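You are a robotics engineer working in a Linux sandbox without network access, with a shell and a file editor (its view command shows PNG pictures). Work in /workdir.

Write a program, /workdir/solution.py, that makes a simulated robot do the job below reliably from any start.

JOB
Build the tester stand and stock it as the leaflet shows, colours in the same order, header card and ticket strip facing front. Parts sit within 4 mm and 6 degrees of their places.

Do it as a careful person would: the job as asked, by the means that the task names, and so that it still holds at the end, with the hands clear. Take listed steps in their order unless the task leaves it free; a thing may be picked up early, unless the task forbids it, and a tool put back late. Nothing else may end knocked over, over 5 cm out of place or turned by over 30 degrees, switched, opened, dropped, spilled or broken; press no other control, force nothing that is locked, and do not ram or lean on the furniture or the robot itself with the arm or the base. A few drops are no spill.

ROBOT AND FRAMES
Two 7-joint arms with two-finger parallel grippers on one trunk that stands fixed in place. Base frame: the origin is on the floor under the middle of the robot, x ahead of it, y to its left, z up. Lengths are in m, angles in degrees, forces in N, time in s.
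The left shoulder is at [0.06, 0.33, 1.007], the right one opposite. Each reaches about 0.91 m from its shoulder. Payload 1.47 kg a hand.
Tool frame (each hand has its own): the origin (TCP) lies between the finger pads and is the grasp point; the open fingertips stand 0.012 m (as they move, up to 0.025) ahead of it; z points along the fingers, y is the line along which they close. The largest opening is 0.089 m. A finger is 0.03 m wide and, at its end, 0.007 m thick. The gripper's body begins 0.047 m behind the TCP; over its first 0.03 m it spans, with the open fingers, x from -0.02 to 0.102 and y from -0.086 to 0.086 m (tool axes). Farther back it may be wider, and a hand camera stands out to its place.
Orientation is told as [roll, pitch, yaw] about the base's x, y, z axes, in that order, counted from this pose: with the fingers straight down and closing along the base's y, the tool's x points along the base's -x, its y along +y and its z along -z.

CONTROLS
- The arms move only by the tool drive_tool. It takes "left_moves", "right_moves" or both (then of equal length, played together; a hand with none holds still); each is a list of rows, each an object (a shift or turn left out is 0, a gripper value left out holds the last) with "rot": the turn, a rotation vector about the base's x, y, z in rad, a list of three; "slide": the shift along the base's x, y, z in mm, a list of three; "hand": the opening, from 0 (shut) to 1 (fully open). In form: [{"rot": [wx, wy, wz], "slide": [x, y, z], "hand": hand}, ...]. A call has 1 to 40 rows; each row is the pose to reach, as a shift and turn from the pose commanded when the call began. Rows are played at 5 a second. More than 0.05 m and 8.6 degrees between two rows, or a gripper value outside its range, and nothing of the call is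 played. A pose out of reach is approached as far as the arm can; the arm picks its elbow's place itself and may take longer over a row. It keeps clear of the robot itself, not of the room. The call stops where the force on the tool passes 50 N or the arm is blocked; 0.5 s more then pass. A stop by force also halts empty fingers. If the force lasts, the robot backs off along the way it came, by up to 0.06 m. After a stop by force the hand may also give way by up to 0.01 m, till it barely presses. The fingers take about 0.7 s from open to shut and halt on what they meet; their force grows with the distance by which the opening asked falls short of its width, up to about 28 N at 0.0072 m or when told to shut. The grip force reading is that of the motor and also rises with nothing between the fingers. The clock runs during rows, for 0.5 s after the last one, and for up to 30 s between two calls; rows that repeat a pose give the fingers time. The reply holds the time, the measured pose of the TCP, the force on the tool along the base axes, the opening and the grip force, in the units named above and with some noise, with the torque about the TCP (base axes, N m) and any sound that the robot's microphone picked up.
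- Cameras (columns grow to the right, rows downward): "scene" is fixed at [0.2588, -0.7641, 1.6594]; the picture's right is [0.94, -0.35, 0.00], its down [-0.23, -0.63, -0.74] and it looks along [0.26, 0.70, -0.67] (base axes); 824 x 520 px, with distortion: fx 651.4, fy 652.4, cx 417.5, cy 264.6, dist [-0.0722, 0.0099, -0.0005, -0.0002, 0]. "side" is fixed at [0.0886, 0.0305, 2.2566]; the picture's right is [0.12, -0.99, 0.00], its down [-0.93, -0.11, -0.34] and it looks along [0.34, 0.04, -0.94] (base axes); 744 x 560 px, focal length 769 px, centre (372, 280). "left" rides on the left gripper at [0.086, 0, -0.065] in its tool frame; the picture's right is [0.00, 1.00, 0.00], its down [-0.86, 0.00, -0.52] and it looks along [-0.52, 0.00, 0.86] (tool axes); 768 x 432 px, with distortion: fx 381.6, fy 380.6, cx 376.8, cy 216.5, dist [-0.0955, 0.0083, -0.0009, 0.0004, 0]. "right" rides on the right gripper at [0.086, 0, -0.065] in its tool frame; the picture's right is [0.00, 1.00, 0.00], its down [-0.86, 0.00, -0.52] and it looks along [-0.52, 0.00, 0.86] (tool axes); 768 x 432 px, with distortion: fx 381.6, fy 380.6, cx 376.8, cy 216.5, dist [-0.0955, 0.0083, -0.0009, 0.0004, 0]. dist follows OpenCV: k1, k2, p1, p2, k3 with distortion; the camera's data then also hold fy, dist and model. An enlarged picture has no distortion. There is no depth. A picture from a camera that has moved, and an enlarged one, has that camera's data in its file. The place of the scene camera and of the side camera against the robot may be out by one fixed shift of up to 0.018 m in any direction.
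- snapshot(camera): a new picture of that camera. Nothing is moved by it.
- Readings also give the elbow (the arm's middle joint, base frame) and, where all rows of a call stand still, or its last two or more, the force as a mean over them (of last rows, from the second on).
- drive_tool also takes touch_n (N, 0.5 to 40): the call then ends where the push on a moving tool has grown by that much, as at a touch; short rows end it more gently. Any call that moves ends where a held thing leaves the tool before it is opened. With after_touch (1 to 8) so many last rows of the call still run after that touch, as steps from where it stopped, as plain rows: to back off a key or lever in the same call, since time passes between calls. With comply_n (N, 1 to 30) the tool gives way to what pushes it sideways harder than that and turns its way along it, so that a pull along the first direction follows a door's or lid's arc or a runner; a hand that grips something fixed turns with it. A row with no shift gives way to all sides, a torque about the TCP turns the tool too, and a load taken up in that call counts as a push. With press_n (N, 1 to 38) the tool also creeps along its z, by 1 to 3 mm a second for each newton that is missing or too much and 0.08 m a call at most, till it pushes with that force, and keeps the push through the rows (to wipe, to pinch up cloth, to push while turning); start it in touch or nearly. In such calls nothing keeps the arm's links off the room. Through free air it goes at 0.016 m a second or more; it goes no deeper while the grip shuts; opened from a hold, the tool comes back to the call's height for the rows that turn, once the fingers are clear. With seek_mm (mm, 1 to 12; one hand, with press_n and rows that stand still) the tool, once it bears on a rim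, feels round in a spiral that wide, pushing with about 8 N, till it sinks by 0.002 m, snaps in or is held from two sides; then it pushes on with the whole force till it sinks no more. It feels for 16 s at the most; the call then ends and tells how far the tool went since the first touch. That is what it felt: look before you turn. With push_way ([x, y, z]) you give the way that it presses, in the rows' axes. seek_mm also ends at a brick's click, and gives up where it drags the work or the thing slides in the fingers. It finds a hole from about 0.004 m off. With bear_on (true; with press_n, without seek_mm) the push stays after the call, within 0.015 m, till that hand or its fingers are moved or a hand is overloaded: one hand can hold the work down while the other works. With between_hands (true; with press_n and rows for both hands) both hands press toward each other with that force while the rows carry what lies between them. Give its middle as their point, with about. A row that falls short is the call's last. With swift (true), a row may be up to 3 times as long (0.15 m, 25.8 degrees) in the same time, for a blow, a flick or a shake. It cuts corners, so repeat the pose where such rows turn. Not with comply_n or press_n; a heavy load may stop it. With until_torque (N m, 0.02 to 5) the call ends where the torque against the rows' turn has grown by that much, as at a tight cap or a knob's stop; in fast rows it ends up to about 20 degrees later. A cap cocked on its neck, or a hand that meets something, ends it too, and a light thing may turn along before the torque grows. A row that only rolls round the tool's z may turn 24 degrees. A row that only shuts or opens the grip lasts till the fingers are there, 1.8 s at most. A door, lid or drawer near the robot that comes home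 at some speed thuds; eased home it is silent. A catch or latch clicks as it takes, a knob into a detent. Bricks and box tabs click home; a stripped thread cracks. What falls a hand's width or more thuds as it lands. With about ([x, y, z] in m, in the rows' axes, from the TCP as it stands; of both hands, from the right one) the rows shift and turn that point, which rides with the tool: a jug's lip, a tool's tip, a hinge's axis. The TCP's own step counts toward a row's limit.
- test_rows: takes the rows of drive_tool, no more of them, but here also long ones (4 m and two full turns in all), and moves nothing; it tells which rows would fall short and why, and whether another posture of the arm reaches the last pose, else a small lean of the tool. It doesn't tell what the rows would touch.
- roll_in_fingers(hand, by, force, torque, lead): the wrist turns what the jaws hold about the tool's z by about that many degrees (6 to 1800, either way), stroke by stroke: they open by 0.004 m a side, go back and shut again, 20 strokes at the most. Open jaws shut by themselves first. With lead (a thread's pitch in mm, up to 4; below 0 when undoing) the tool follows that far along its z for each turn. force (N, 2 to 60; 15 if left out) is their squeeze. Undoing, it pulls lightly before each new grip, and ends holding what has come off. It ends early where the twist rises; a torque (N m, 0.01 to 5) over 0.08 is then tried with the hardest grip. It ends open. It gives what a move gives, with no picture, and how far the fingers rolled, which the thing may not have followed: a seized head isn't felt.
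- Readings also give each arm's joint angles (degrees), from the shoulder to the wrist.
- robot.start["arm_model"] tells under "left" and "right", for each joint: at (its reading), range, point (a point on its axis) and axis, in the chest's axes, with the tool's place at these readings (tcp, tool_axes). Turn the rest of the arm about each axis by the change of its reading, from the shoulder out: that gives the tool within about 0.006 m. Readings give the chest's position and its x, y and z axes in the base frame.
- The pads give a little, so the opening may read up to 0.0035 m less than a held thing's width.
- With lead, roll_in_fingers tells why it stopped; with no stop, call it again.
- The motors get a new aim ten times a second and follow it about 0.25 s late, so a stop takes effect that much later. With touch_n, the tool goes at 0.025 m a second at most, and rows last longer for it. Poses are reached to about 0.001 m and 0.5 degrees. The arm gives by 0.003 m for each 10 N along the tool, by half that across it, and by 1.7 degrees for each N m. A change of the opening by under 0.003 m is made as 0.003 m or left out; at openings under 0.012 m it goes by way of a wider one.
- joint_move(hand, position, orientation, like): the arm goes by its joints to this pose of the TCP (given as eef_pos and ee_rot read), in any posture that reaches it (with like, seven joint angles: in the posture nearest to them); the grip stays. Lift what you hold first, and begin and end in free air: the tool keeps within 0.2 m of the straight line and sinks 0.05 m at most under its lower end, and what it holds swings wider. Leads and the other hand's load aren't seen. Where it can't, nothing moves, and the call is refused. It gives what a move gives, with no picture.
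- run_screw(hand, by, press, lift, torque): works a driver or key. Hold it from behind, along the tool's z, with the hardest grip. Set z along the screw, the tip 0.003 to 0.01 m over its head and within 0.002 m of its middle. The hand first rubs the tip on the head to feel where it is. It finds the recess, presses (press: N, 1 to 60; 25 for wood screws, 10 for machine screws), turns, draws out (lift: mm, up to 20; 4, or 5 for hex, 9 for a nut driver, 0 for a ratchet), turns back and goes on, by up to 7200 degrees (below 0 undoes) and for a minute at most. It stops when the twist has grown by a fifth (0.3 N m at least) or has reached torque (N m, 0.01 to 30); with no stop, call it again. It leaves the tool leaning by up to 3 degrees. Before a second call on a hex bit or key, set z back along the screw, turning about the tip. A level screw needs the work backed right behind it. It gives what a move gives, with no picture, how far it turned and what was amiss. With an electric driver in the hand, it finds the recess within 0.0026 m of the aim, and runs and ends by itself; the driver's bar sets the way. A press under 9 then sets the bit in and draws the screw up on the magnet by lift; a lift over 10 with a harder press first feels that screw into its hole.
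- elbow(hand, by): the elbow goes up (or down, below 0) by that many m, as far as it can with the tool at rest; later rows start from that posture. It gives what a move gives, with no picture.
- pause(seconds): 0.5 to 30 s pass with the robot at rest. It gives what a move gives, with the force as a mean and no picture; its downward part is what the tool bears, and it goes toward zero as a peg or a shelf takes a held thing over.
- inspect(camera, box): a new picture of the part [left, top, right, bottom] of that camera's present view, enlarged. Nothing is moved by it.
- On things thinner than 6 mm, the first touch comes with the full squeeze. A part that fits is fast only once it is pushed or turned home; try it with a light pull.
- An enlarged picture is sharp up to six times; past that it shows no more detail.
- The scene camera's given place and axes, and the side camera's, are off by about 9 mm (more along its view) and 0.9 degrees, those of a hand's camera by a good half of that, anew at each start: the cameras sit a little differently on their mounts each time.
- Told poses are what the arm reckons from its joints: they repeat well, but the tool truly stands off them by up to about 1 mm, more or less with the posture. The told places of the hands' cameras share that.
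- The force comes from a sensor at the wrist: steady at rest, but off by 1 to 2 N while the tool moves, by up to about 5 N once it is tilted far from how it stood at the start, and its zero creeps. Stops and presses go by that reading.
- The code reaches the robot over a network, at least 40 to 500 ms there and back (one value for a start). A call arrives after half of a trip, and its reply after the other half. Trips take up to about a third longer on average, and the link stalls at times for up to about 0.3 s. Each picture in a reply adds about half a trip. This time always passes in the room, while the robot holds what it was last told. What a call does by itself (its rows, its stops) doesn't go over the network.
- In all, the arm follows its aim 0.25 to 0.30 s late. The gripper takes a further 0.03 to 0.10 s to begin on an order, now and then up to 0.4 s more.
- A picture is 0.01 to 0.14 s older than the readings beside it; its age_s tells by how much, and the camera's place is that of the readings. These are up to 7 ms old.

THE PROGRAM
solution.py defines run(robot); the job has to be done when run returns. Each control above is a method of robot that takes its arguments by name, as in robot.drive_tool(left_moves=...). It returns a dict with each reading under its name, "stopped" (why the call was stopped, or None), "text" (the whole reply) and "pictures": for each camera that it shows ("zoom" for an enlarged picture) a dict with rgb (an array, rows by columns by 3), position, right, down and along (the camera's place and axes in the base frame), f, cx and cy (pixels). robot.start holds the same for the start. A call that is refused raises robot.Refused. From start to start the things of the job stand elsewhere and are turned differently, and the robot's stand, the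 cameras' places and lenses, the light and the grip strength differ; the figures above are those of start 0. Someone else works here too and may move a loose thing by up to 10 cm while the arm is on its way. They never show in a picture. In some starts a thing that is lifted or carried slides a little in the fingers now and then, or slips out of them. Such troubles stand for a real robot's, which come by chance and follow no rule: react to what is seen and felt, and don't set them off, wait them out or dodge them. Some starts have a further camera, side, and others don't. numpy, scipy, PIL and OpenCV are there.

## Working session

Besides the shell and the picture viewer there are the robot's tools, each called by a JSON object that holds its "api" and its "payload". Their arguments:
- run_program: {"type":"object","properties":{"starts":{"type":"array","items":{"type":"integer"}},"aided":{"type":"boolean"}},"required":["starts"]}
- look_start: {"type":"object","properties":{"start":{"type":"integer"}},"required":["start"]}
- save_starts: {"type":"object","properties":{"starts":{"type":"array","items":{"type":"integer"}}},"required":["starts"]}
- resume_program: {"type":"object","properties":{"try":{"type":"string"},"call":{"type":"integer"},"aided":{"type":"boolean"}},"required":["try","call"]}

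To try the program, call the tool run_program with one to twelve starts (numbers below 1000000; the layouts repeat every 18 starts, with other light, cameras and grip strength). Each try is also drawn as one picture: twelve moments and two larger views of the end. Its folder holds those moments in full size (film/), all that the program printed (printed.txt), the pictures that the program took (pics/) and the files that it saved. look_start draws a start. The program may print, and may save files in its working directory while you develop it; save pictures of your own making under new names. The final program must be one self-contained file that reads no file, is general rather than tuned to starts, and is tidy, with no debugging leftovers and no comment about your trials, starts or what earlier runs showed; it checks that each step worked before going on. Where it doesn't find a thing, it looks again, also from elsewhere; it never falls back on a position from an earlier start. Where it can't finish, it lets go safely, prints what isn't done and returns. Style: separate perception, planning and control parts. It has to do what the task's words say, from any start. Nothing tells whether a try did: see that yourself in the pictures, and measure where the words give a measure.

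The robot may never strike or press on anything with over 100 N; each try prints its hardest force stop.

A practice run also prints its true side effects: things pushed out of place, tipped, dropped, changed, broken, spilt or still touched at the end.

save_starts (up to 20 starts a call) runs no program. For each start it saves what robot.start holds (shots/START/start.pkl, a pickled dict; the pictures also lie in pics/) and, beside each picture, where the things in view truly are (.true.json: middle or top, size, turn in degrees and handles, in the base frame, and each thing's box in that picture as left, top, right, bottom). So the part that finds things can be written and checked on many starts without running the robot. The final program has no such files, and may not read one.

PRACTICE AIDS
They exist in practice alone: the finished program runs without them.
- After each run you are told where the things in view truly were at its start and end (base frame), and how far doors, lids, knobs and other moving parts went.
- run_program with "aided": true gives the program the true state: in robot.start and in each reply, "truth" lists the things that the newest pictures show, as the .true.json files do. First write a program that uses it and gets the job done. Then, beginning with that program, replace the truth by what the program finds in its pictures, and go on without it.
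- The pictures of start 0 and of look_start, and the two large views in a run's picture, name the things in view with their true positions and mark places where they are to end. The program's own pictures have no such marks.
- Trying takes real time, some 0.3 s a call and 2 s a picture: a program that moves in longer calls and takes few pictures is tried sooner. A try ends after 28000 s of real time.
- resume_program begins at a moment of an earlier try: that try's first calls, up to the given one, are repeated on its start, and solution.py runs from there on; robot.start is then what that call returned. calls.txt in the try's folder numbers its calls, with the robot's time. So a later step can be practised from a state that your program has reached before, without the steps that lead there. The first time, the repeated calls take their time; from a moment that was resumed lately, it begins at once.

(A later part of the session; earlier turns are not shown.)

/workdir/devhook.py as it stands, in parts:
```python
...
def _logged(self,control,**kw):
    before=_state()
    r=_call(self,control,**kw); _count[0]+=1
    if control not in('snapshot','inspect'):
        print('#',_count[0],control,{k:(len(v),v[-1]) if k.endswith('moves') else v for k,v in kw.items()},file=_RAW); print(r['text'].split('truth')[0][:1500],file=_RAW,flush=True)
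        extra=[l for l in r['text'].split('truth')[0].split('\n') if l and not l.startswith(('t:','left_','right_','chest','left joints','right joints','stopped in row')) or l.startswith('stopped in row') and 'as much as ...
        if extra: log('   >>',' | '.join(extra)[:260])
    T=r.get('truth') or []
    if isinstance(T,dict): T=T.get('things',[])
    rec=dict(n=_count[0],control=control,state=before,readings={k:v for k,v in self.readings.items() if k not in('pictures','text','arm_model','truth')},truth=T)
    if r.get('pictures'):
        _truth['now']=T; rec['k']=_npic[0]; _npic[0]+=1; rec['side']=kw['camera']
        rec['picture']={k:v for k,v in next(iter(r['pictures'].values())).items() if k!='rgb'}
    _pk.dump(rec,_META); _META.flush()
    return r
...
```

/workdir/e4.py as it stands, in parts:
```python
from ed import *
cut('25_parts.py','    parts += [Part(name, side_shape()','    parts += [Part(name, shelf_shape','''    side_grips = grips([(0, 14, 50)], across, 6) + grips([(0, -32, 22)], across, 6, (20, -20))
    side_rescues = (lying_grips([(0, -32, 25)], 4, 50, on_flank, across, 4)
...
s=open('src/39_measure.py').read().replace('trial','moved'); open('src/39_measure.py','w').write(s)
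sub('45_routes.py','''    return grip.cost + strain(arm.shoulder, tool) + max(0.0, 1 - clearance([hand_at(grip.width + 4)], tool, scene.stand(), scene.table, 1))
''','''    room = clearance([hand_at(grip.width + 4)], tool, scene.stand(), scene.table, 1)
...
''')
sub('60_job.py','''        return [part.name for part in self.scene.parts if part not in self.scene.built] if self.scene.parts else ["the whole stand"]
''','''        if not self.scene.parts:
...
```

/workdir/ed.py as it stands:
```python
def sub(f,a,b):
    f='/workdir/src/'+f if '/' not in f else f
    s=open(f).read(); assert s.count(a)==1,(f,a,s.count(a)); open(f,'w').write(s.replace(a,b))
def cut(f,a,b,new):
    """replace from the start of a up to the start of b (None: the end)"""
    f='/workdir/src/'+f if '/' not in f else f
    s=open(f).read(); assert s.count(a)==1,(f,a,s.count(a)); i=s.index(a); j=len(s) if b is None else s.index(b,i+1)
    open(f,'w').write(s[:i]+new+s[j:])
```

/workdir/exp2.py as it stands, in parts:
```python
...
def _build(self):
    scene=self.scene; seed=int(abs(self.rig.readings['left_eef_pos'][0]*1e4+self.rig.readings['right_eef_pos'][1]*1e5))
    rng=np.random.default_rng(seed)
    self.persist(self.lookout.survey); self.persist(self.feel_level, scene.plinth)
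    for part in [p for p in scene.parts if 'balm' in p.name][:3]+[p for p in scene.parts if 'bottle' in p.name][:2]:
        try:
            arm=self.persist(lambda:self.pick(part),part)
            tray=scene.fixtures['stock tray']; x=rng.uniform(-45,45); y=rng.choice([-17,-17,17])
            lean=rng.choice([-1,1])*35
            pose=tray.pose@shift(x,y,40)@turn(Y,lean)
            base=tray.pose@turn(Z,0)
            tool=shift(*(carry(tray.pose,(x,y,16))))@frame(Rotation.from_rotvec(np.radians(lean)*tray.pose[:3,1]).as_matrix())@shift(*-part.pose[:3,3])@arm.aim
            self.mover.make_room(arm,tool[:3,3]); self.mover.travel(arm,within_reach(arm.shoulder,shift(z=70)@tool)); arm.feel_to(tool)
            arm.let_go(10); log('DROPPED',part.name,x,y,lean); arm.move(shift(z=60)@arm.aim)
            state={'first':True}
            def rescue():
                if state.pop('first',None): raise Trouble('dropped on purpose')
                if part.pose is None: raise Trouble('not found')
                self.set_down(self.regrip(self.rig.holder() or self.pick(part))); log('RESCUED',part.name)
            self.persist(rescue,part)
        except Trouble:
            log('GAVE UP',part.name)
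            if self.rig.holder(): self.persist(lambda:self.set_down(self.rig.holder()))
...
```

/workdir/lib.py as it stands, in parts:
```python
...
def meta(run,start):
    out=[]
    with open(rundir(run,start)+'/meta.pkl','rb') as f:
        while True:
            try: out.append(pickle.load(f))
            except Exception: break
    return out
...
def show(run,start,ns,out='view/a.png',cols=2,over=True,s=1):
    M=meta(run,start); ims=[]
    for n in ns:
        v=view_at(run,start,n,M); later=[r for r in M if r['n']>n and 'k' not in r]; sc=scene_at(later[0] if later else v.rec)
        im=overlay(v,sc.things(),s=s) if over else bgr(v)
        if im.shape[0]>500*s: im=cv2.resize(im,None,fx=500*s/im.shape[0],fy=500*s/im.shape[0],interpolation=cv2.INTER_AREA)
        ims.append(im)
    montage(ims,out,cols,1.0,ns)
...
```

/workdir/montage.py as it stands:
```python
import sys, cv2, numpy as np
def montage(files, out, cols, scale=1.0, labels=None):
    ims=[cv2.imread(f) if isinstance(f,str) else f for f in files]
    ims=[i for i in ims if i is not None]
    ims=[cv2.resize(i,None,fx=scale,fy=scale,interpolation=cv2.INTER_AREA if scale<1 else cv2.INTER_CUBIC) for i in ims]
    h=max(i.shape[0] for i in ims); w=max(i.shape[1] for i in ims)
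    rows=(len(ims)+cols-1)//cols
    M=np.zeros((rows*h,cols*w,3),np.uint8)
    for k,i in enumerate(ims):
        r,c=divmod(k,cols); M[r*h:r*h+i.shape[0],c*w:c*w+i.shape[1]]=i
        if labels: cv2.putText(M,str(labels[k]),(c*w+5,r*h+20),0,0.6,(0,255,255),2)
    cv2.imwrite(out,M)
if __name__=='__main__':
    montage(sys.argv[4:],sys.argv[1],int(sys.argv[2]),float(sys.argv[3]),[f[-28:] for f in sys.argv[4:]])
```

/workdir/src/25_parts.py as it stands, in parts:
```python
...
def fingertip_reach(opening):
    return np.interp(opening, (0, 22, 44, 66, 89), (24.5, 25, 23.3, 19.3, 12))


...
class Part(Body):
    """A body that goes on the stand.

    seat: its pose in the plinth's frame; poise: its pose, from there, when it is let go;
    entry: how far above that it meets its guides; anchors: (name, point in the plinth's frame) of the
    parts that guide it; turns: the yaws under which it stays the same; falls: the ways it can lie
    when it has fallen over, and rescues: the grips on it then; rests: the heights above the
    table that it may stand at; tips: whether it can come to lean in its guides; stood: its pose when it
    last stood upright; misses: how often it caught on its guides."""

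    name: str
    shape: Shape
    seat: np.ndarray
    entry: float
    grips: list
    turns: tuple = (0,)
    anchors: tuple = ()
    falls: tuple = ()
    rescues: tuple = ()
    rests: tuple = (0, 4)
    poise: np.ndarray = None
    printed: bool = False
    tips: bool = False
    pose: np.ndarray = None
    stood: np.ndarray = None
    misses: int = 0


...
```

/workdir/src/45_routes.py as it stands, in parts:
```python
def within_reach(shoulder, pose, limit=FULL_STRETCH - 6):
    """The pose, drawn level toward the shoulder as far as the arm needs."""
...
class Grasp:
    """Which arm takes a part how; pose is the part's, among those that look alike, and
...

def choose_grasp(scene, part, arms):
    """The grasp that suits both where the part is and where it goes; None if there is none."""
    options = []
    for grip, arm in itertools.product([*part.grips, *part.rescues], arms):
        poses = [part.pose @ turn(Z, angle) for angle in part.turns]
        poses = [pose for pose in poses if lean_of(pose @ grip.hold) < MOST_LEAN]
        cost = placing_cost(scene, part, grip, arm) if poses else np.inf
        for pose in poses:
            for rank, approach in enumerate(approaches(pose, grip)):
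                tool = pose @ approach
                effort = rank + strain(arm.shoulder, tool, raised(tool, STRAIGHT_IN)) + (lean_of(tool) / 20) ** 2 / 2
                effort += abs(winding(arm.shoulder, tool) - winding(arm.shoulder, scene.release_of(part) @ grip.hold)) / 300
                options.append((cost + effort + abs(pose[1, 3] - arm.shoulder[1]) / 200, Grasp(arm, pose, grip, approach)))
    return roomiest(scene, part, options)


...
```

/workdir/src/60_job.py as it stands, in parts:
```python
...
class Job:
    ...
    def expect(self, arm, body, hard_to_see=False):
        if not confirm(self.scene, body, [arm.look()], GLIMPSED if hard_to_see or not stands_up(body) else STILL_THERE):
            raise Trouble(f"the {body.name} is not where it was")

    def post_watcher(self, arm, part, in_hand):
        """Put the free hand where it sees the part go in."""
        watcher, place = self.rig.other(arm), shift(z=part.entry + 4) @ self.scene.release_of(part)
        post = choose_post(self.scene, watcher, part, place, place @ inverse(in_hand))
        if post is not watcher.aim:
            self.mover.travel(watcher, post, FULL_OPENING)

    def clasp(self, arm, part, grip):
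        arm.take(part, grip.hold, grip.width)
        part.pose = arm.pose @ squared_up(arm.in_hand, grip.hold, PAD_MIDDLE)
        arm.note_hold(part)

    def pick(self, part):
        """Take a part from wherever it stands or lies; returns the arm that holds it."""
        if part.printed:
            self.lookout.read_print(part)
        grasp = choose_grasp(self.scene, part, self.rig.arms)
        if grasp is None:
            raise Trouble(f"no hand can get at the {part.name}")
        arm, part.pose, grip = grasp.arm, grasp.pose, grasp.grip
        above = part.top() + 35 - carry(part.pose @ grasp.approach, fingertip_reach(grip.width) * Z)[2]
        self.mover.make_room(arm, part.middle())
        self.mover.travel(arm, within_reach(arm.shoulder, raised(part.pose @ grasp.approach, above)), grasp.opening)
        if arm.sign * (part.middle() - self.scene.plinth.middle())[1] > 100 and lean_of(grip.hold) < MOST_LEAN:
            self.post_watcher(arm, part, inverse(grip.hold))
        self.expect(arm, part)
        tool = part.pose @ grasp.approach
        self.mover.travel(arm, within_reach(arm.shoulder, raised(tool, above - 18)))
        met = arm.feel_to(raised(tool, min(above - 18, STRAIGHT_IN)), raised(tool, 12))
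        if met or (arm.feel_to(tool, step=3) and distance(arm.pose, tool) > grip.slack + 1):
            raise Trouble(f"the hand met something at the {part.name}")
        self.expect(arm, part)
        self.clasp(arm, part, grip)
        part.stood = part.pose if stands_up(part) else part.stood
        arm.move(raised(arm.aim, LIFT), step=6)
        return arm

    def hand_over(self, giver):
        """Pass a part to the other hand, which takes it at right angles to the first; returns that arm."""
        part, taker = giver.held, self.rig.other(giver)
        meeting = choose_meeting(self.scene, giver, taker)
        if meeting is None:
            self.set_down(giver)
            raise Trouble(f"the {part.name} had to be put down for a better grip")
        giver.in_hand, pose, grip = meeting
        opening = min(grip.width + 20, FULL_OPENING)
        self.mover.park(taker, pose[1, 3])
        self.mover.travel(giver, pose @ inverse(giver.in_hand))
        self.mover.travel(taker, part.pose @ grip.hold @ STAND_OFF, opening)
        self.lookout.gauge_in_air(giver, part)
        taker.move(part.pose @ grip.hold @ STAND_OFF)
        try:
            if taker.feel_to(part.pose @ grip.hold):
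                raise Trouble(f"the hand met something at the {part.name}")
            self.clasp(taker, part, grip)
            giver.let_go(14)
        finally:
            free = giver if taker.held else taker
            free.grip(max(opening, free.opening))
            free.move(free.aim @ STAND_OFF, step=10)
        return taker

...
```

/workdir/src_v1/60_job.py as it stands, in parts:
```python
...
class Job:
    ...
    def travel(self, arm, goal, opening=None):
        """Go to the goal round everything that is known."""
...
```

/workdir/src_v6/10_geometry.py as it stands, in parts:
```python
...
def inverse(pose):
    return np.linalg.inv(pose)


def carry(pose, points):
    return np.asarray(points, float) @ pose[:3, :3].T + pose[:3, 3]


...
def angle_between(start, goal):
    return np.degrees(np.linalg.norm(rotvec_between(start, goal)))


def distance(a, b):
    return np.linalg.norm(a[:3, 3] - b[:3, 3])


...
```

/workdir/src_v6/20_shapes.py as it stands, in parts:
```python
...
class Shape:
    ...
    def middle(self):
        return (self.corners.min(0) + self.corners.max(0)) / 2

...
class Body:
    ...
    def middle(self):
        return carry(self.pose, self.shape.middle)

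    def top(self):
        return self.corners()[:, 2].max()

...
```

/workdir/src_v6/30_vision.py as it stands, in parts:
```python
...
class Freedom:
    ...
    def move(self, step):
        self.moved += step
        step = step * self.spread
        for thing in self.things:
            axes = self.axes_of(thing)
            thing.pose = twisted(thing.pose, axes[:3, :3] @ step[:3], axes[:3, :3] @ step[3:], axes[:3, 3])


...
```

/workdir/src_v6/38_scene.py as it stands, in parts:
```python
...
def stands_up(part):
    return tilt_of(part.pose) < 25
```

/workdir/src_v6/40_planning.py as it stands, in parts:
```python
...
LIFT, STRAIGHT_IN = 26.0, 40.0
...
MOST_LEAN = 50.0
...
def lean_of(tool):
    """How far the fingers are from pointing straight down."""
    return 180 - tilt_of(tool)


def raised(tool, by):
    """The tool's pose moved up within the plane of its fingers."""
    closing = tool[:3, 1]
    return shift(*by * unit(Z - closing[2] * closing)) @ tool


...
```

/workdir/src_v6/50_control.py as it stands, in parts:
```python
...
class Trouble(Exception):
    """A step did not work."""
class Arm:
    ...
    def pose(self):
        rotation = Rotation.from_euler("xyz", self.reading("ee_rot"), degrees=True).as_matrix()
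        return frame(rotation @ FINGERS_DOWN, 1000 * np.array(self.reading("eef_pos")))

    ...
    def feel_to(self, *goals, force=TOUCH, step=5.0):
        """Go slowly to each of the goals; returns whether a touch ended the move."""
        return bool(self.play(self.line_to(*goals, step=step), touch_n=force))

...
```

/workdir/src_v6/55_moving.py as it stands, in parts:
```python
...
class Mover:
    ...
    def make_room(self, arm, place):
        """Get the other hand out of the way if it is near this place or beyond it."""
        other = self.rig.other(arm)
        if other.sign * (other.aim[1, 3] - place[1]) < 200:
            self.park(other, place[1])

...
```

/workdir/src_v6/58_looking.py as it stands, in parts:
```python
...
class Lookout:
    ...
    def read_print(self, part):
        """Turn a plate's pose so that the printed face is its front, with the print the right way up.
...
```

```bash
cd /workdir && sed -n '/^\[339\] !! TROUBLE/,/^\[378\]/p' runs/033_start0/log.txt | cut -c1-260 | grep -v "revise\|RECOVER" | head -24; echo; grep -n -i "force\b.*pass\|50 N\|stopped" runs/033_start1/log.txt | cut -c1-300 | head; echo; grep -B4 "left arm fell short" runs/033_start1/log.txt runs/033_start8/log.txt | cut -d- -f2- | cut -c1-260; echo;  sed -n '/^\[225\]   GRASP/,/^\[251\]/p' runs/033_start1/log.txt | cut -c1-200 | head -24
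```

```text
[339] !! TROUBLE the purple bottle slipped out of the fingers
[348]   seek purple bottle ['0.34', '1.16'] [ 256. -300.  754.] tilt 93 yaw 99 
[355] PICK purple bottle [ 247.2 -257.9  755.6] t 835.4
[355]   GRASP purple bottle w26 cost 10 open 40 lean 2 [ 7.  0. 30.]
[356]    >> right hand out of reach, approached as far as the arm can: row 5 (row 5: the arm would meet the robot's body; short by 0.008 m and 2.0 degrees)
[356] !! TROUBLE the right arm fell short
[364]   seek purple bottle ['0.42', '1.24'] [ 256. -300.  754.] tilt 91 yaw 101 
[364] PICK purple bottle [ 247.4 -257.9  754.3] t 859.3
[364]   GRASP purple bottle w26 cost 10 open 40 lean 1 [ 7.  0. 30.]
[365]    >> right hand out of reach, approached as far as the arm can: row 5 (row 5: the arm would meet the robot's body; short by 0.012 m and 2.0 degrees)
[365] !! TROUBLE the right arm fell short
[373]   seek purple bottle ['0.46', '1.24'] [ 255. -300.  754.] tilt 90 yaw 101 
[373] PICK purple bottle [ 247.3 -258.   753.8] t 883.6
[373]   GRASP purple bottle w26 cost 10 open 40 lean 0 [ 7.  0. 30.]
[375]   confirm purple bottle True m1.08 [-0.1 -0.4 0.6|-0.1 0.3 0.0] 
[377]    >> right hand out of reach, approached as far as the arm can: row 2 (row 2: the arm would meet the robot's body; short by 0.004 m and 0.0 degrees)
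[377] !! TROUBLE the right arm fell short
[386]   seek purple bottle ['0.45', '1.23'] [ 255. -300.  754.] tilt 90 yaw 101 
[386] PICK purple bottle [ 247.2 -257.9  754.1] t 912.2
[386]   GRASP purple bottle w26 cost 10 open 40 lean 0 [ 7.  0. 30.]
[387]    >> right hand out of reach, approached as far as the arm can: row 5 (row 5: the arm would meet the robot's body; short by 0.011 m and 2.0 degrees)
[387] !! TROUBLE the right arm fell short
[395]   seek purple bottle ['0.46', '1.25'] [ 256. -300.  754.] tilt 90 yaw 101 
[395] PICK purple bottle [ 247.3 -257.7  754.1] t 936.8

20:[64]    >> stops so far: 1, the hardest at 50 N | stopped in row 1 (right hand): the force on the tool passed its limit at 50 N (the readings are from after the stop); the commanded pose is now the measured one
23:[65]    >> stops so far: 1, the hardest at 50 N
24:[66]    >> stops so far: 1, the hardest at 50 N
26:[67]    >> stops so far: 1, the hardest at 50 N
27:[68]    >> stops so far: 1, the hardest at 50 N
28:[69]    >> stops so far: 1, the hardest at 50 N
30:[70]    >> stops so far: 1, the hardest at 50 N
31:[72]    >> stops so far: 1, the hardest at 50 N
32:[74]    >> stops so far: 1, the hardest at 50 N
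36:[76]    >> stops so far: 1, the hardest at 50 N

[444]   handed w20.1 [1.4, 0.5, 0.6]
[444] SETDOWN purple bottle
[445]    >> stops so far: 1, the hardest at 50 N
[446]    >> left hand out of reach, approached as far as the arm can: row 13 (row 13: joint 1 at its end (1 is at the shoulder); short by 0.007 m and 6.0 degrees) | stops so far: 1, the hardest at 50 N
runs/033_start1/log.txt:[446] !! TROUBLE the left arm fell short
-
[514]   handed w20.1 [1.1, 0.0, 1.2]
[514] SETDOWN blue bottle
[515]    >> stops so far: 1, the hardest at 50 N
[516]    >> left hand out of reach, approached as far as the arm can: row 6 (row 6: joint 1 at its end (1 is at the shoulder); short by 0.022 m and 7.0 degrees) | stops so far: 1, the hardest at 50 N
runs/033_start1/log.txt:[516] !! TROUBLE the left arm fell short
-
[403]   in air dh [1.2 1.0 -0.3|0.2 -1.2 0.1] T[-1.1 0.4 2.5] t45 lean 44 [-114.8, 41.2, 117.0, 157.0, 13.8, 38.7, 86.6] [137.3, -88.3, -72.4, 131.7, -77.5, 56.9, 0.8]
[409]   handed w19.6 [0.0, 0.2, 0.5]
[409] SETDOWN blue bottle
[411]    >> left hand out of reach, approached as far as the arm can: row 13 (row 13: joint 1 at its end (1 is at the shoulder); short by 0.006 m and 5.0 degrees)
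runs/033_start8/log.txt:[411] !! TROUBLE the left arm fell short

[225]   GRASP green balm w68 cost 26 open 82 lean 15 [ 0.  0. 34.]
[226]    >> stops so far: 1, the hardest at 50 N
[227]   confirm green balm True m0.77 [0.2 0.8 -0.2|0.4 -0.0 0.0] T[0.7 -0.0 0.7] t90
[228]    >> stops so far: 1, the hardest at 50 N
[229]    >> stops so far: 1, the hardest at 50 N
[230]    >> stops so far: 1, the hardest at 50 N
[230]   touch right short by [ 0.06 -0.09  2.94] [-1.1, 0.5, 1.2]
[231]   confirm green balm True m0.58 [0.2 0.7 0.1|0.2 0.1 -0.0] T[1.3 -0.1 0.7] t90
[232]    >> stops so far: 1, the hardest at 50 N
[232] !! TROUBLE the green balm was missed
[232] RECOVER green balm 2
[233]    >> stops so far: 1, the hardest at 50 N
[234]    >> stops so far: 1, the hardest at 50 N
[235]    >> stops so far: 1, the hardest at 50 N
[236]    >> stops so far: 1, the hardest at 50 N
[237]    >> stops so far: 1, the hardest at 50 N
[237]   revise [ 555. -252.  769.]
[238]    >> stops so far: 1, the hardest at 50 N
[240]    >> stops so far: 1, the hardest at 50 N
[242]    >> stops so far: 1, the hardest at 50 N
[243]   seek green balm ['0.39', '1.01', '0.99', '1.03', '1.00'] [ 562. -245.  753.] tilt 90 yaw 89 T[1.8 -0.1 -0.6] t90
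[243] PICK green balm [ 562.3 -211.1  753.4] t 578.4
[243]   GRASP green balm w68 cost 30 open 82 lean 10 [ 0.  0. 34.]
[244]    >> stops so far: 1, the hardest at 50 N
```

```bash
cd /workdir && python3 - <<'E'
from lib import *
for st,ns in ((1,(62,63,64,81,82,231,232,249,250,267,268,285,286,303,304,321,322)),(8,(173,174,258,259))):
    M={r['n']:r for r in meta(33,st)}
    for n in ns:
        rd=M[n]['readings']; print(st,n,M[n]['control'],np.round(1000*np.array(rd['right_eef_pos']),1),rd['right_ee_rot'],'w',rd['right_width'],rd['right_wrist_force'],rd['right_gripper_force'])
show(33,1,[63,231,249,267],cols=2)
E
```

```text
1 62 drive_tool [ 597.8 -203.4  773.8] [1.7, 0.0, -178.4] w 0.0819 [-0.7, -0.3, 2.7] 0.4
1 63 snapshot [ 597.8 -203.4  773.8] [1.7, 0.0, -178.4] w 0.0819 [-0.7, -0.3, 2.7] 0.4
1 64 drive_tool [ 602.2 -197.8  786.6] [1.8, 0.9, -177.9] w 0.0384 [-0.3, 1.1, 6.3] 8.1
1 81 snapshot [ 601.7 -232.6  772.4] [1.0, 5.1, -177.7] w 0.0825 [-0.6, 0.2, 2.2] 0.6
1 82 drive_tool [ 602.9 -229.4  776.6] [0.3, 5.5, -177.4] w 0.068 [-1.2, 2.6, 8.3] 28.2
1 231 snapshot [ 549.9 -252.2  775.7] [-0.3, 14.8, -179.6] w 0.0819 [-1.1, 0.5, 1.2] 0.2
1 232 drive_tool [ 551.5 -251.8  782. ] [-0.4, 15.5, -179.4] w 0.0639 [-2.4, -0.4, 11.7] 26.3
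1 249 snapshot [ 558.  -244.6  775.2] [-0.1, 9.8, 178.3] w 0.0819 [-0.5, -0.1, 1.3] 0.0
1 250 drive_tool [ 559.9 -245.6  780. ] [-0.2, 10.1, 178.1] w 0.0677 [-1.3, -1.0, 8.9] 28.6
1 267 snapshot [ 554.3 -244.4  774.4] [2.7, -0.1, -177.5] w 0.0825 [-1.9, 0.7, 3.9] 1.8
1 268 drive_tool [ 557.3 -243.4  779.5] [2.8, 0.5, -177.7] w 0.0672 [0.3, 2.3, 11.2] 27.6
1 285 snapshot [ 556.3 -262.4  774.5] [-0.2, 9.8, 176.4] w 0.0819 [-0.5, -0.4, 1.4] 0.1
1 286 drive_tool [ 557.5 -260.   779.5] [-0.8, 10.4, 176.5] w 0.0665 [-1.1, 2.3, 8.5] 27.3
1 303 snapshot [ 565.5 -247.9  773.8] [1.5, -0.1, 176.3] w 0.0828 [-2.7, 0.7, 2.8] 0.8
1 304 drive_tool [ 568.6 -246.3  778.7] [1.8, 0.4, 176.6] w 0.0677 [-0.8, 2.9, 10.0] 27.9
1 321 snapshot [ 566.2 -251.7  772.9] [0.0, 0.2, 174.1] w 0.0819 [-0.5, 0.4, 0.6] 0.3
1 322 drive_tool [ 567.3 -251.9  777.3] [0.0, 0.2, 174.1] w 0.0683 [-1.9, -0.1, 7.9] 27.1
8 173 snapshot [ 551.7 -180.3  775. ] [1.7, 0.2, 176.5] w 0.082 [0.4, -0.5, 0.3] 0.3
8 174 drive_tool [ 553.2 -178.8  780. ] [2.0, 0.4, 176.6] w 0.0672 [-0.3, 0.5, 9.1] 27.2
8 258 snapshot [ 544.9 -195.1  785.5] [-30.0, -0.3, 89.6] w 0.0404 [-0.1, -0.5, 0.8] 0.0
8 259 drive_tool [ 546.6 -195.2  789.8] [-30.6, -0.3, 89.5] w 0.0252 [0.6, -0.6, 8.0] 28.5
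```

View /workdir/view/a.png

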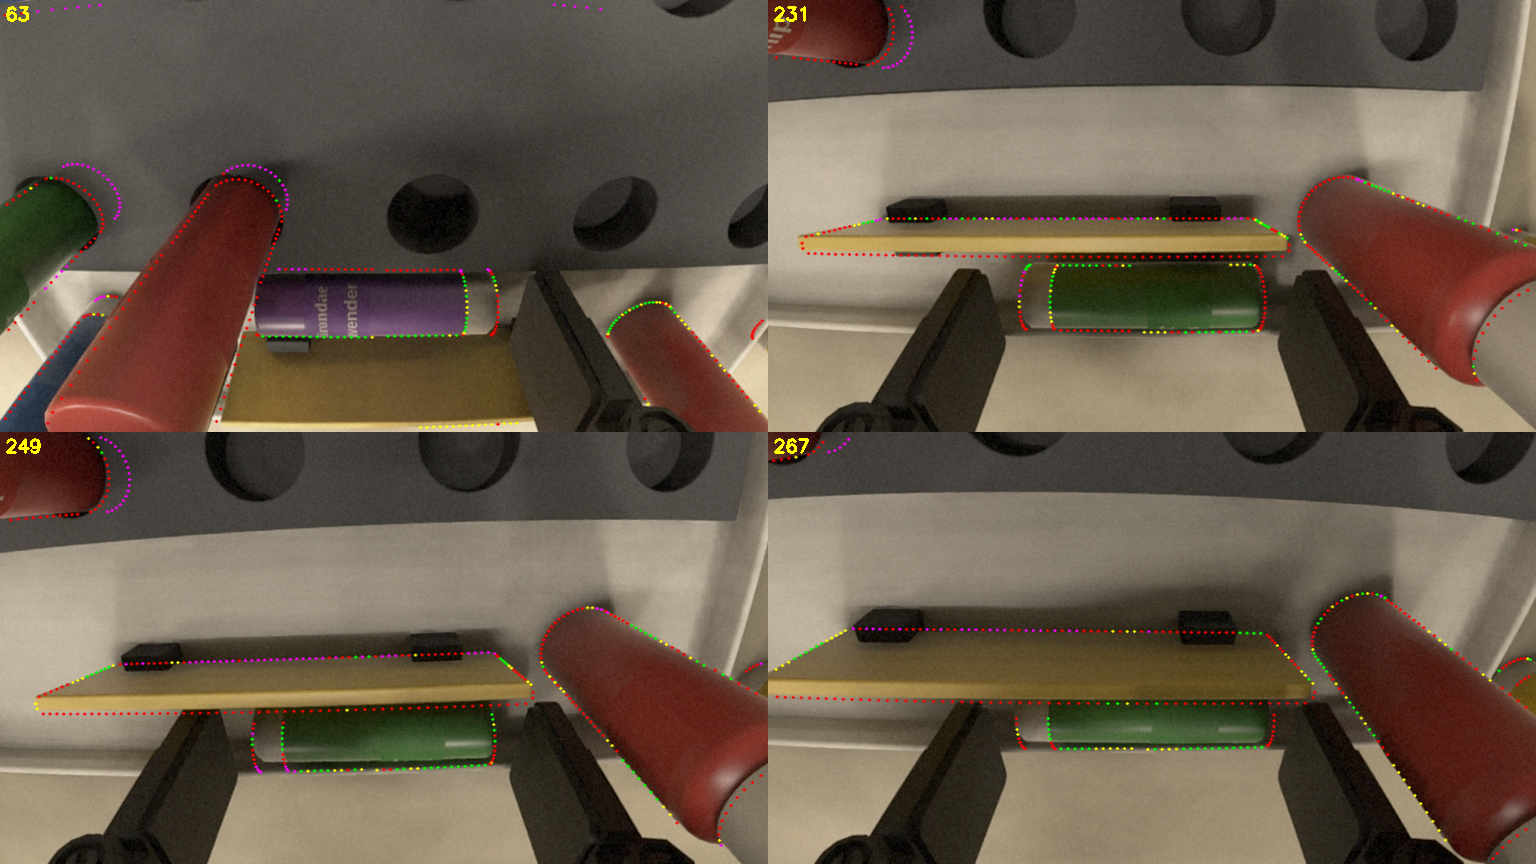

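```bash
cd /workdir && python3 - <<'E'
from ed import *
cut('60_job.py','    def pick(self, part):','    def hand_over(self','''    def straddle(self, part, grasp):
        """Lower the open fingers round a part. Fingertips swing forward as they shut: on a fallen part
        they first feel whether there is room for that."""
        arm, grip = grasp.arm, grasp.grip
        above = part.top() + 35 - carry(part.pose @ grasp.approach, fingertip_reach(grip.width) * Z)[2]
        self.mover.make_room(arm, part.middle())
        self.mover.travel(arm, within_reach(arm.shoulder, raised(part.pose @ grasp.approach, above)), grasp.opening)
        if arm.sign * (part.middle() - self.scene.plinth.middle())[1] > 100 and lean_of(grip.hold) < MOST_LEAN:
            self.post_watcher(arm, part, inverse(grip.hold))
        self.expect(arm, part)
        swing = fingertip_reach(grip.width) - fingertip_reach(grasp.opening) if grip.slack else 0.0
        tool = raised(part.pose @ grasp.approach, -swing)
        self.mover.travel(arm, within_reach(arm.shoulder, raised(tool, above + swing - 18)))
        met = arm.feel_to(raised(tool, min(above - 18, STRAIGHT_IN)), raised(tool, 12))
        if met or (arm.feel_to(tool, step=3) and distance(arm.pose, tool) > grip.slack + 1):
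            raise Trouble(f"the hand met something at the {part.name}")
        if swing > 2:
            arm.move(raised(arm.aim, swing - 1))
        self.expect(arm, part)

    def pick(self, part):
        """Take a part from wherever it stands or lies; returns the arm that holds it."""
        if part.printed:
            self.lookout.read_print(part)
        grasp = choose_grasp(self.scene, part, self.rig.arms)
        if grasp is None:
            raise Trouble(f"no hand can get at the {part.name}")
        arm, part.pose = grasp.arm, grasp.pose
        part.tried += (grasp,)
        self.straddle(part, grasp)
        self.clasp(arm, part, grasp.grip)
        part.stood = part.pose if stands_up(part) else part.stood
        arm.move(raised(arm.aim, LIFT), step=6)
        return arm

''')
sub('25_parts.py','''    last stood upright; misses: how often it caught on its guides."""''','''    last stood upright; tried: the grasps begun on it; misses: how often it caught on its guides."""''')
sub('25_parts.py','''    misses: int = 0''','''    tried: tuple = ()
    misses: int = 0''')
sub('45_routes.py','''def choose_grasp(scene, part, arms):''','''def staleness(part, arm, tool):
    """The cost of a grasp like those that have been begun twice or more on the part where it is now."""
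    tools = [grasp.pose @ grasp.approach for grasp in part.tried if grasp.arm is arm]
    return 8 * max(0, sum(distance(tool, other) < 20 and angle_between(tool, other) < 25 for other in tools) - 1)


def choose_grasp(scene, part, arms):''')
sub('45_routes.py','''                options.append((cost + effort + abs(pose[1, 3] - arm.shoulder[1]) / 200, Grasp(arm, pose, grip, approach)))''','''                effort += abs(pose[1, 3] - arm.shoulder[1]) / 200 + staleness(part, arm, tool)
                options.append((cost + effort, Grasp(arm, pose, grip, approach)))''')
E
sed -i "s/self.persist(self.feel_level, scene.plinth)$/self.persist(self.feel_level, scene.plinth); self.persist(self.bring_plinth, scene.plinth)/; s/for part in \[p for p in scene.parts if 'balm' in p.name\]\[:3\]+\[p for p in scene.parts if 'bottle' in p.name\]\[:2\]/for part in [p for p in scene.parts if 'bottle' in p.name][:2]+[p for p in scene.parts if 'balm' in p.name][:3]/" exp2.py; sed -i "s/if extra: log/extra=[l for l in extra if not l.startswith('stops so far')]\n        if extra: log/" devhook.py; ./build.sh exp2.py; sed -n '/^def choose_grasp/,/^def choose_meeting/p' src/45_routes.py
```

```text
2636 solution.py
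def choose_grasp(scene, part, arms):
    """The grasp that suits both where the part is and where it goes; None if there is none."""
    options = []
    for grip, arm in itertools.product([*part.grips, *part.rescues], arms):
        poses = [part.pose @ turn(Z, angle) for angle in part.turns]
        poses = [pose for pose in poses if lean_of(pose @ grip.hold) < MOST_LEAN]
        cost = placing_cost(scene, part, grip, arm) if poses else np.inf
        for pose in poses:
            for rank, approach in enumerate(approaches(pose, grip)):
                tool = pose @ approach
                effort = rank + strain(arm.shoulder, tool, raised(tool, STRAIGHT_IN)) + (lean_of(tool) / 20) ** 2 / 2
                effort += abs(winding(arm.shoulder, tool) - winding(arm.shoulder, scene.release_of(part) @ grip.hold)) / 300
                effort += abs(pose[1, 3] - arm.shoulder[1]) / 200 + staleness(part, arm, tool)
                options.append((cost + effort, Grasp(arm, pose, grip, approach)))
    return roomiest(scene, part, options)


def choose_meeting(scene, giver, taker):
```

{"api": "run_program", "payload": {"starts": [1,8,5], "aided": true}}

```text
start 1: the program ran to its end; ended at 1050 s after 434 calls; force stops 0; side effects: none; picture: runs/034_start1/film.png
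truly, at the start (base frame, m): stand plinth middle [0.61, 0.063, 0.749], turned -76.0 degrees; stand side middle [0.732, 0.418, 0.8], turned -90.0 degrees; stand side middle [0.732, 0.286, 0.8], turned -90.0 degrees; riser block middle [0.54, 0.352, 0.76], turned -90.0 degrees; small-hole shelf middle [0.606, 0.352, 0.763], turned -90.0 degrees; large-hole shelf middle [0.678, 0.352, 0.763], turned -90.0 degrees; header card middle [0.769, 0.352, 0.784], turned -90.0 degrees; ticket strip middle [0.57, -0.219, 0.76], turned -89.0 degrees; red tester bottle middle [0.573, -0.306, 0.787], turned -89.0 degrees; red lip balm middle [0.627, -0.17, 0.78], turned -89.0 degrees; yellow tester bottle middle [0.689, -0.121, 0.789], turned -89.0 degrees; yellow lip balm middle [0.562, -0.383, 0.774], turned 73.0 degrees; green tester bottle middle [0.691, -0.313, 0.789], turned -89.0 degrees; green lip balm middle [0.627, -0.122, 0.78], turned -89.0 degrees; blue tester bottle middle [0.689, -0.169, 0.789], turned -89.0 degrees; blue lip balm middle [0.577, -0.115, 0.778], turned -22.0 degrees
truly, at the end (base frame, m): stand plinth middle [0.4, 0.049, 0.749], turned -90.0 degrees; stand side middle [0.732, 0.418, 0.8], turned -90.0 degrees; stand side middle [0.732, 0.286, 0.8], turned -90.0 degrees; riser block middle [0.54, 0.352, 0.76], turned -90.0 degrees; small-hole shelf middle [0.606, 0.352, 0.763], turned -90.0 degrees; large-hole shelf middle [0.678, 0.352, 0.763], turned -90.0 degrees; header card middle [0.769, 0.352, 0.784], turned -90.0 degrees; ticket strip middle [0.573, -0.217, 0.76], turned -89.0 degrees; red tester bottle middle [0.576, -0.305, 0.787], turned -88.0 degrees; red lip balm middle [0.629, -0.168, 0.78], turned -90.0 degrees; yellow tester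 bottle middle [0.69, -0.12, 0.789], turned -90.0 degrees; yellow lip balm middle [0.562, -0.383, 0.774], turned 73.0 degrees; green tester bottle middle [0.692, -0.312, 0.789], turned -89.0 degrees; green lip balm middle [0.396, 0.28, 0.774], turned 99.0 degrees; blue tester bottle middle [0.431, 0.4, 0.783], turned -59.0 degrees; blue lip balm middle [0.325, -0.242, 0.774], turned -97.0 degrees
Trouble: dropped on purpose.
Trouble: the purple bottle had to be put down for a better grip.
Trouble: dropped on purpose.
Trouble: the blue bottle had to be put down for a better grip.
Trouble: the left arm fell short.
Trouble: dropped on purpose.
Trouble: the hand met something at the purple balm.
Trouble: the hand met something at the purple balm.
Trouble: the hand met something at the purple balm.
Trouble: the hand met something at the purple balm.
Trouble: the hand met something at the purple balm.
Trouble: the hand met something at the purple balm.
Trouble: the hand met something at the purple balm.
Trouble: dropped on purpose.
Trouble: dropped on purpose.
Trouble: the green balm had to be put down for a better grip.
Not done: riser, right side, left side, low shelf, high shelf, purple bottle, blue bottle, green bottle, yellow bottle, red bottle, purple balm, blue balm, green balm, yellow balm, red balm, ticket strip, header card.

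start 8: the program ran to its end; ended at 1188 s after 416 calls; force stops 0; side effects: none; picture: runs/034_start8/film.png
truly, at the start (base frame, m): stand plinth middle [0.557, 0.072, 0.749], turned 147.0 degrees; stand side middle [0.732, 0.418, 0.8], turned -90.0 degrees; stand side middle [0.732, 0.286, 0.8], turned -90.0 degrees; riser block middle [0.54, 0.352, 0.76], turned -90.0 degrees; small-hole shelf middle [0.606, 0.352, 0.763], turned -90.0 degrees; large-hole shelf middle [0.678, 0.352, 0.763], turned -90.0 degrees; header card middle [0.769, 0.352, 0.784], turned -90.0 degrees; ticket strip middle [0.575, -0.21, 0.76], turned -92.0 degrees; red tester bottle middle [0.692, -0.263, 0.789], turned -92.0 degrees; red lip balm middle [0.625, -0.383, 0.774], turned 52.0 degrees; yellow tester bottle middle [0.699, -0.119, 0.789], turned -92.0 degrees; yellow lip balm middle [0.563, -0.377, 0.774], turned -1.0 degrees; green tester bottle middle [0.69, -0.311, 0.789], turned -92.0 degrees; green lip balm middle [0.586, -0.125, 0.778], turned 157.0 degrees; blue tester bottle middle [0.697, -0.167, 0.789], turned -92.0 degrees; blue lip balm middle [0.63, -0.261, 0.78], turned -77.0 degrees
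truly, at the end (base frame, m): stand plinth middle [0.399, 0.049, 0.749], turned -90.0 degrees; stand side middle [0.732, 0.418, 0.8], turned -90.0 degrees; stand side middle [0.732, 0.286, 0.8], turned -90.0 degrees; riser block middle [0.54, 0.352, 0.76], turned -90.0 degrees; small-hole shelf middle [0.606, 0.352, 0.763], turned -90.0 degrees; large-hole shelf middle [0.678, 0.352, 0.763], turned -90.0 degrees; header card middle [0.769, 0.352, 0.784], turned -90.0 degrees; ticket strip middle [0.6, -0.252, 0.76], turned -86.0 degrees; red tester bottle middle [0.721, -0.292, 0.789], turned -86.0 degrees; red lip balm middle [0.628, -0.392, 0.774], turned 42.0 degrees; yellow tester bottle middle [0.71, -0.148, 0.789], turned -86.0 degrees; yellow lip balm middle [0.564, -0.388, 0.774], turned -32.0 degrees; green tester bottle middle [0.724, -0.34, 0.789], turned -86.0 degrees; green lip balm middle [0.465, -0.239, 0.774], turned 164.0 degrees; blue tester bottle middle [0.429, 0.4, 0.783], turned -40.0 degrees; blue lip balm middle [0.578, -0.213, 0.754], turned 2.0 degrees
Trouble: dropped on purpose.
Trouble: the purple bottle had to be put down for a better grip.
Trouble: dropped on purpose.
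Trouble: the blue bottle had to be put down for a better grip.
Trouble: the left arm fell short.
Trouble: dropped on purpose.
Trouble: the purple balm was missed.
Trouble: the hand met something at the purple balm.
Trouble: the hand met something at the purple balm.
Trouble: the hand met something at the purple balm.
Trouble: the purple balm was missed.
Trouble: the purple balm had to be put down for a better grip.
Trouble: dropped on purpose.
Trouble: no hand can get at the blue balm.
Trouble: no hand can get at the blue balm.
Trouble: no hand can get at the blue balm.
Trouble: no hand can get at the blue balm.
Trouble: no hand can get at the blue balm.
Trouble: no hand can get at the blue balm.
Trouble: no hand can get at the blue balm.
Not done: riser, right side, left side, low shelf, high shelf, purple bottle, blue bottle, green bottle, yellow bottle, red bottle, purple balm, blue balm, green balm, yellow balm, red balm, ticket strip, header card.

start 5: the program ran to its end; ended at 1125 s after 415 calls; force stops 0; side effects: none; picture: runs/034_start5/film.png
truly, at the start (base frame, m): stand plinth middle [0.692, 0.007, 0.749], turned -165.0 degrees; stand side middle [0.784, 0.36, 0.8], turned -87.0 degrees; stand side middle [0.792, 0.229, 0.8], turned -87.0 degrees; riser block middle [0.596, 0.283, 0.76], turned -87.0 degrees; small-hole shelf middle [0.662, 0.287, 0.763], turned -87.0 degrees; large-hole shelf middle [0.734, 0.291, 0.763], turned -87.0 degrees; header card middle [0.825, 0.297, 0.784], turned -87.0 degrees; ticket strip middle [0.626, -0.275, 0.76], turned -90.0 degrees; red tester bottle middle [0.746, -0.323, 0.789], turned -90.0 degrees; red lip balm middle [0.655, -0.19, 0.778], turned -70.0 degrees; yellow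 tester bottle middle [0.746, -0.179, 0.789], turned -90.0 degrees; yellow lip balm middle [0.621, -0.373, 0.778], turned 114.0 degrees; green tester bottle middle [0.655, -0.436, 0.783], turned 83.0 degrees; green lip balm middle [0.606, -0.164, 0.778], turned -21.0 degrees; blue tester bottle middle [0.746, -0.227, 0.789], turned -90.0 degrees; blue lip balm middle [0.708, -0.433, 0.774], turned -97.0 degrees
truly, at the end (base frame, m): stand plinth middle [0.431, 0.012, 0.749], turned -91.0 degrees; stand side middle [0.784, 0.36, 0.8], turned -87.0 degrees; stand side middle [0.792, 0.229, 0.8], turned -87.0 degrees; riser block middle [0.596, 0.283, 0.76], turned -87.0 degrees; small-hole shelf middle [0.662, 0.287, 0.763], turned -87.0 degrees; large-hole shelf middle [0.734, 0.291, 0.763], turned -87.0 degrees; header card middle [0.825, 0.297, 0.784], turned -87.0 degrees; ticket strip middle [0.644, -0.297, 0.76], turned -87.0 degrees; red tester bottle middle [0.765, -0.336, 0.789], turned -88.0 degrees; red lip balm middle [0.671, -0.186, 0.762], turned -127.0 degrees; yellow tester bottle middle [0.76, -0.191, 0.789], turned -88.0 degrees; yellow lip balm middle [0.642, -0.39, 0.778], turned 117.0 degrees; green tester bottle middle [0.655, -0.436, 0.783], turned 83.0 degrees; green lip balm middle [0.648, -0.208, 0.754], turned -171.0 degrees; blue tester bottle middle [0.395, -0.24, 0.783], turned -16.0 degrees; blue lip balm middle [0.466, -0.199, 0.774], turned -172.0 degrees
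Trouble: dropped on purpose.
Trouble: no hand can get at the purple bottle.
Trouble: no hand can get at the purple bottle.
Trouble: no hand can get at the purple bottle.
Trouble: no hand can get at the purple bottle.
Trouble: no hand can get at the purple bottle.
Trouble: no hand can get at the purple bottle.
Trouble: no hand can get at the purple bottle.
Trouble: dropped on purpose.
Trouble: dropped on purpose.
Trouble: dropped on purpose.
Trouble: the blue balm was missed.
Trouble: the blue balm had to be put down for a better grip.
Trouble: dropped on purpose.
Trouble: the hand met something at the green balm.
Trouble: the hand met something at the green balm.
Trouble: the hand met something at the green balm.
Trouble: the hand met something at the green balm.
Trouble: the hand met something at the green balm.
Trouble: the green balm was missed.
Trouble: no hand can get at the green balm.
Not done: riser, right side, left side, low shelf, high shelf, purple bottle, blue bottle, green bottle, yellow bottle, red bottle, purple balm, blue balm, green balm, yellow balm, red balm, ticket strip, header card.
```

```bash
cd /workdir && for s in 1 8 5; do echo "== $s"; grep 'DROPPED\|GRASP.*cost [2-9]\|clasp\|RESCUED\|GAVE\|TROUBLE' runs/034_start$s/log.txt | grep -v "attempts in a row\|on purpose\|better grip" | cut -c1-90 | awk '{k=$0; sub(/^\[[0-9]+\] */,"",k); if(k!=p)print; p=k}'; done
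```

```text
== 1
[58] DROPPED purple bottle 26.341590861999748 17 -35
[67]   GRASP purple bottle w86 cost 55 open 89 lean 0 [ 0. -7. 43.]
[74]   clasp w86.0 [0.6, 2.1, 3.7] 
[95]   clasp w25.2 [0.1, -0.1, 0.5] 
[111] RESCUED purple bottle
[124] DROPPED blue bottle -20.216418519084662 17 -35
[133]   GRASP blue bottle w86 cost 50 open 89 lean 15 [ 0.  0. 43.]
[140]   clasp w86.0 [-0.4, 0.6, 2.5] T[3.2 0.5 0.2] t90
[161]   clasp w25.7 [-0.2, 0.3, 0.3] T[1.2 -1.4 -0.4] t90
[174] !! TROUBLE the left arm fell short
[186] RESCUED blue bottle
[198] DROPPED purple balm -4.358274808239486 -17 35
[207]   GRASP purple balm w68 cost 38 open 82 lean 20 [ 0. -7. 34.]
[212] !! TROUBLE the hand met something at the purple balm
[222]   GRASP purple balm w68 cost 34 open 76 lean 10 [ 0. -7. 34.]
[227] !! TROUBLE the hand met something at the purple balm
[237]   GRASP purple balm w68 cost 34 open 82 lean 10 [ 0. -7. 34.]
[242] !! TROUBLE the hand met something at the purple balm
[252]   GRASP purple balm w68 cost 37 open 82 lean 20 [ 0. -7. 34.]
[259] !! TROUBLE the hand met something at the purple balm
[272]   GRASP purple balm w68 cost 43 open 82 lean 20 [ 0. -7. 34.]
[279] !! TROUBLE the hand met something at the purple balm
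[292]   GRASP purple balm w68 cost 44 open 82 lean 20 [ 0. -7. 34.]
[298] !! TROUBLE the hand met something at the purple balm
[310]   GRASP purple balm w68 cost 44 open 82 lean 20 [ 0. -7. 34.]
[316] !! TROUBLE the hand met something at the purple balm
[316] GAVE UP purple balm
[325]   clasp w19.2 [0.0, 0.8, -0.3] T[1.4 -0.2 -0.3] t110
[329] DROPPED blue balm -20.680470417639288 17 -35
[345]   clasp w19.6 [0.5, 0.2, 1.2] T[2.3 0.5 -0.5] t109
[361] RESCUED blue balm
[375] DROPPED green balm -14.870133174894328 -17 -35
[384]   GRASP green balm w68 cost 25 open 82 lean 0 [ 0.  0. 34.]
[392]   clasp w68.3 [0.8, -0.3, 4.0] T[0.7 -0.2 -1.2] t90
[414]   clasp w19.6 [0.2, 0.1, 0.7] T[0.2 0.6 -1.2] t90
[431] RESCUED green balm
== 8
[59] DROPPED purple bottle 3.2316875225790724 17 -35
[68]   GRASP purple bottle w86 cost 55 open 89 lean 0 [ 0. -7. 43.]
[75]   clasp w86.0 [0.0, -0.5, 2.5] 
[96]   clasp w25.6 [0.5, -0.4, 0.2] 
[112] RESCUED purple bottle
[125] DROPPED blue bottle -27.502483346607683 17 -35
[134]   GRASP blue bottle w86 cost 51 open 89 lean 0 [ 0.  0. 43.]
[141]   clasp w86.0 [1.6, -0.4, 2.8] T[-1.7 -1.6 0.8] t90
[163]   clasp w25.6 [0.3, 0.0, 0.8] T[-2.6 -0.1 -0.6] t90
[176] !! TROUBLE the left arm fell short
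[188] RESCUED blue bottle
[200] DROPPED purple balm 13.200594877053305 -17 -35
[209]   GRASP purple balm w68 cost 25 open 82 lean 15 [ 0.  0. 34.]
[217] !! TROUBLE the purple balm was missed
[226]   GRASP purple balm w68 cost 25 open 82 lean 15 [ 0.  0. 34.]
[231] !! TROUBLE the hand met something at the purple balm
[240]   GRASP purple balm w68 cost 25 open 82 lean 15 [ 0.  0. 34.]
[245] !! TROUBLE the hand met something at the purple balm
[254]   GRASP purple balm w68 cost 25 open 82 lean 15 [ 0.  0. 34.]
[260] !! TROUBLE the hand met something at the purple balm
[271]   GRASP purple balm w68 cost 25 open 82 lean 15 [ 0.  0. 34.]
[280] !! TROUBLE the purple balm was missed
[291]   GRASP purple balm w68 cost 26 open 82 lean 2 [ 0.  3. 34.]
[299]   clasp w68.0 [-0.6, -0.1, 3.2] 
[319]   clasp w19.2 [0.2, 0.4, 1.3] 
[335] RESCUED purple balm
[349] DROPPED blue balm -3.8107278436185155 -17 -35
[358] !! TROUBLE no hand can get at the blue balm
[400] GAVE UP blue balm
[410] !! TROUBLE the right arm fell short
[410] GAVE UP green balm
== 5
[58] DROPPED purple bottle 38.057638313632864 17 -35
[67] !! TROUBLE no hand can get at the purple bottle
[109] GAVE UP purple bottle
[121] DROPPED blue bottle -0.07925539715440522 17 -35
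[145]   clasp w25.5 [0.5, -0.1, 1.2] T[-1.5 0.7 0.4] t90
[161] RESCUED blue bottle
[174] DROPPED purple balm 28.39142007321871 -17 -35
[183]   GRASP purple balm w68 cost 28 open 82 lean 0 [ 0.  7. 34.]
[191]   clasp w68.0 [-0.9, 0.2, 2.7] 
[209] RESCUED purple balm
[222] DROPPED blue balm -25.256941422841553 -17 35
[231]   GRASP blue balm w68 cost 30 open 82 lean 2 [ 0. -7. 34.]
[239] !! TROUBLE the blue balm was missed
[248]   GRASP blue balm w68 cost 26 open 82 lean 0 [ 0.  0. 34.]
[256]   clasp w68.0 [0.6, 0.7, 2.8] T[-5.8 1.0 -1.2] t90
[276]   clasp w19.0 [0.0, 0.1, 0.0] T[-0.2 -1.2 -0.2] t90
[293] RESCUED blue balm
[306] DROPPED green balm -29.103650160305428 17 -35
[315]   GRASP green balm w68 cost 29 open 82 lean 9 [ 0. -7. 34.]
[320] !! TROUBLE the hand met something at the green balm
[330]   GRASP green balm w68 cost 29 open 82 lean 10 [ 0. -7. 34.]
[335] !! TROUBLE the hand met something at the green balm
[345]   GRASP green balm w68 cost 29 open 82 lean 10 [ 0. -7. 34.]
[350] !! TROUBLE the hand met something at the green balm
[360]   GRASP green balm w68 cost 37 open 82 lean 14 [ 0. -7. 34.]
[366] !! TROUBLE the hand met something at the green balm
[377]   GRASP green balm w68 cost 37 open 82 lean 14 [ 0. -7. 34.]
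[383] !! TROUBLE the hand met something at the green balm
[394]   GRASP green balm w68 cost 38 open 82 lean 14 [ 0. -7. 34.]
[403] !! TROUBLE the green balm was missed
[414] !! TROUBLE no hand can get at the green balm
[414] GAVE UP green balm
```

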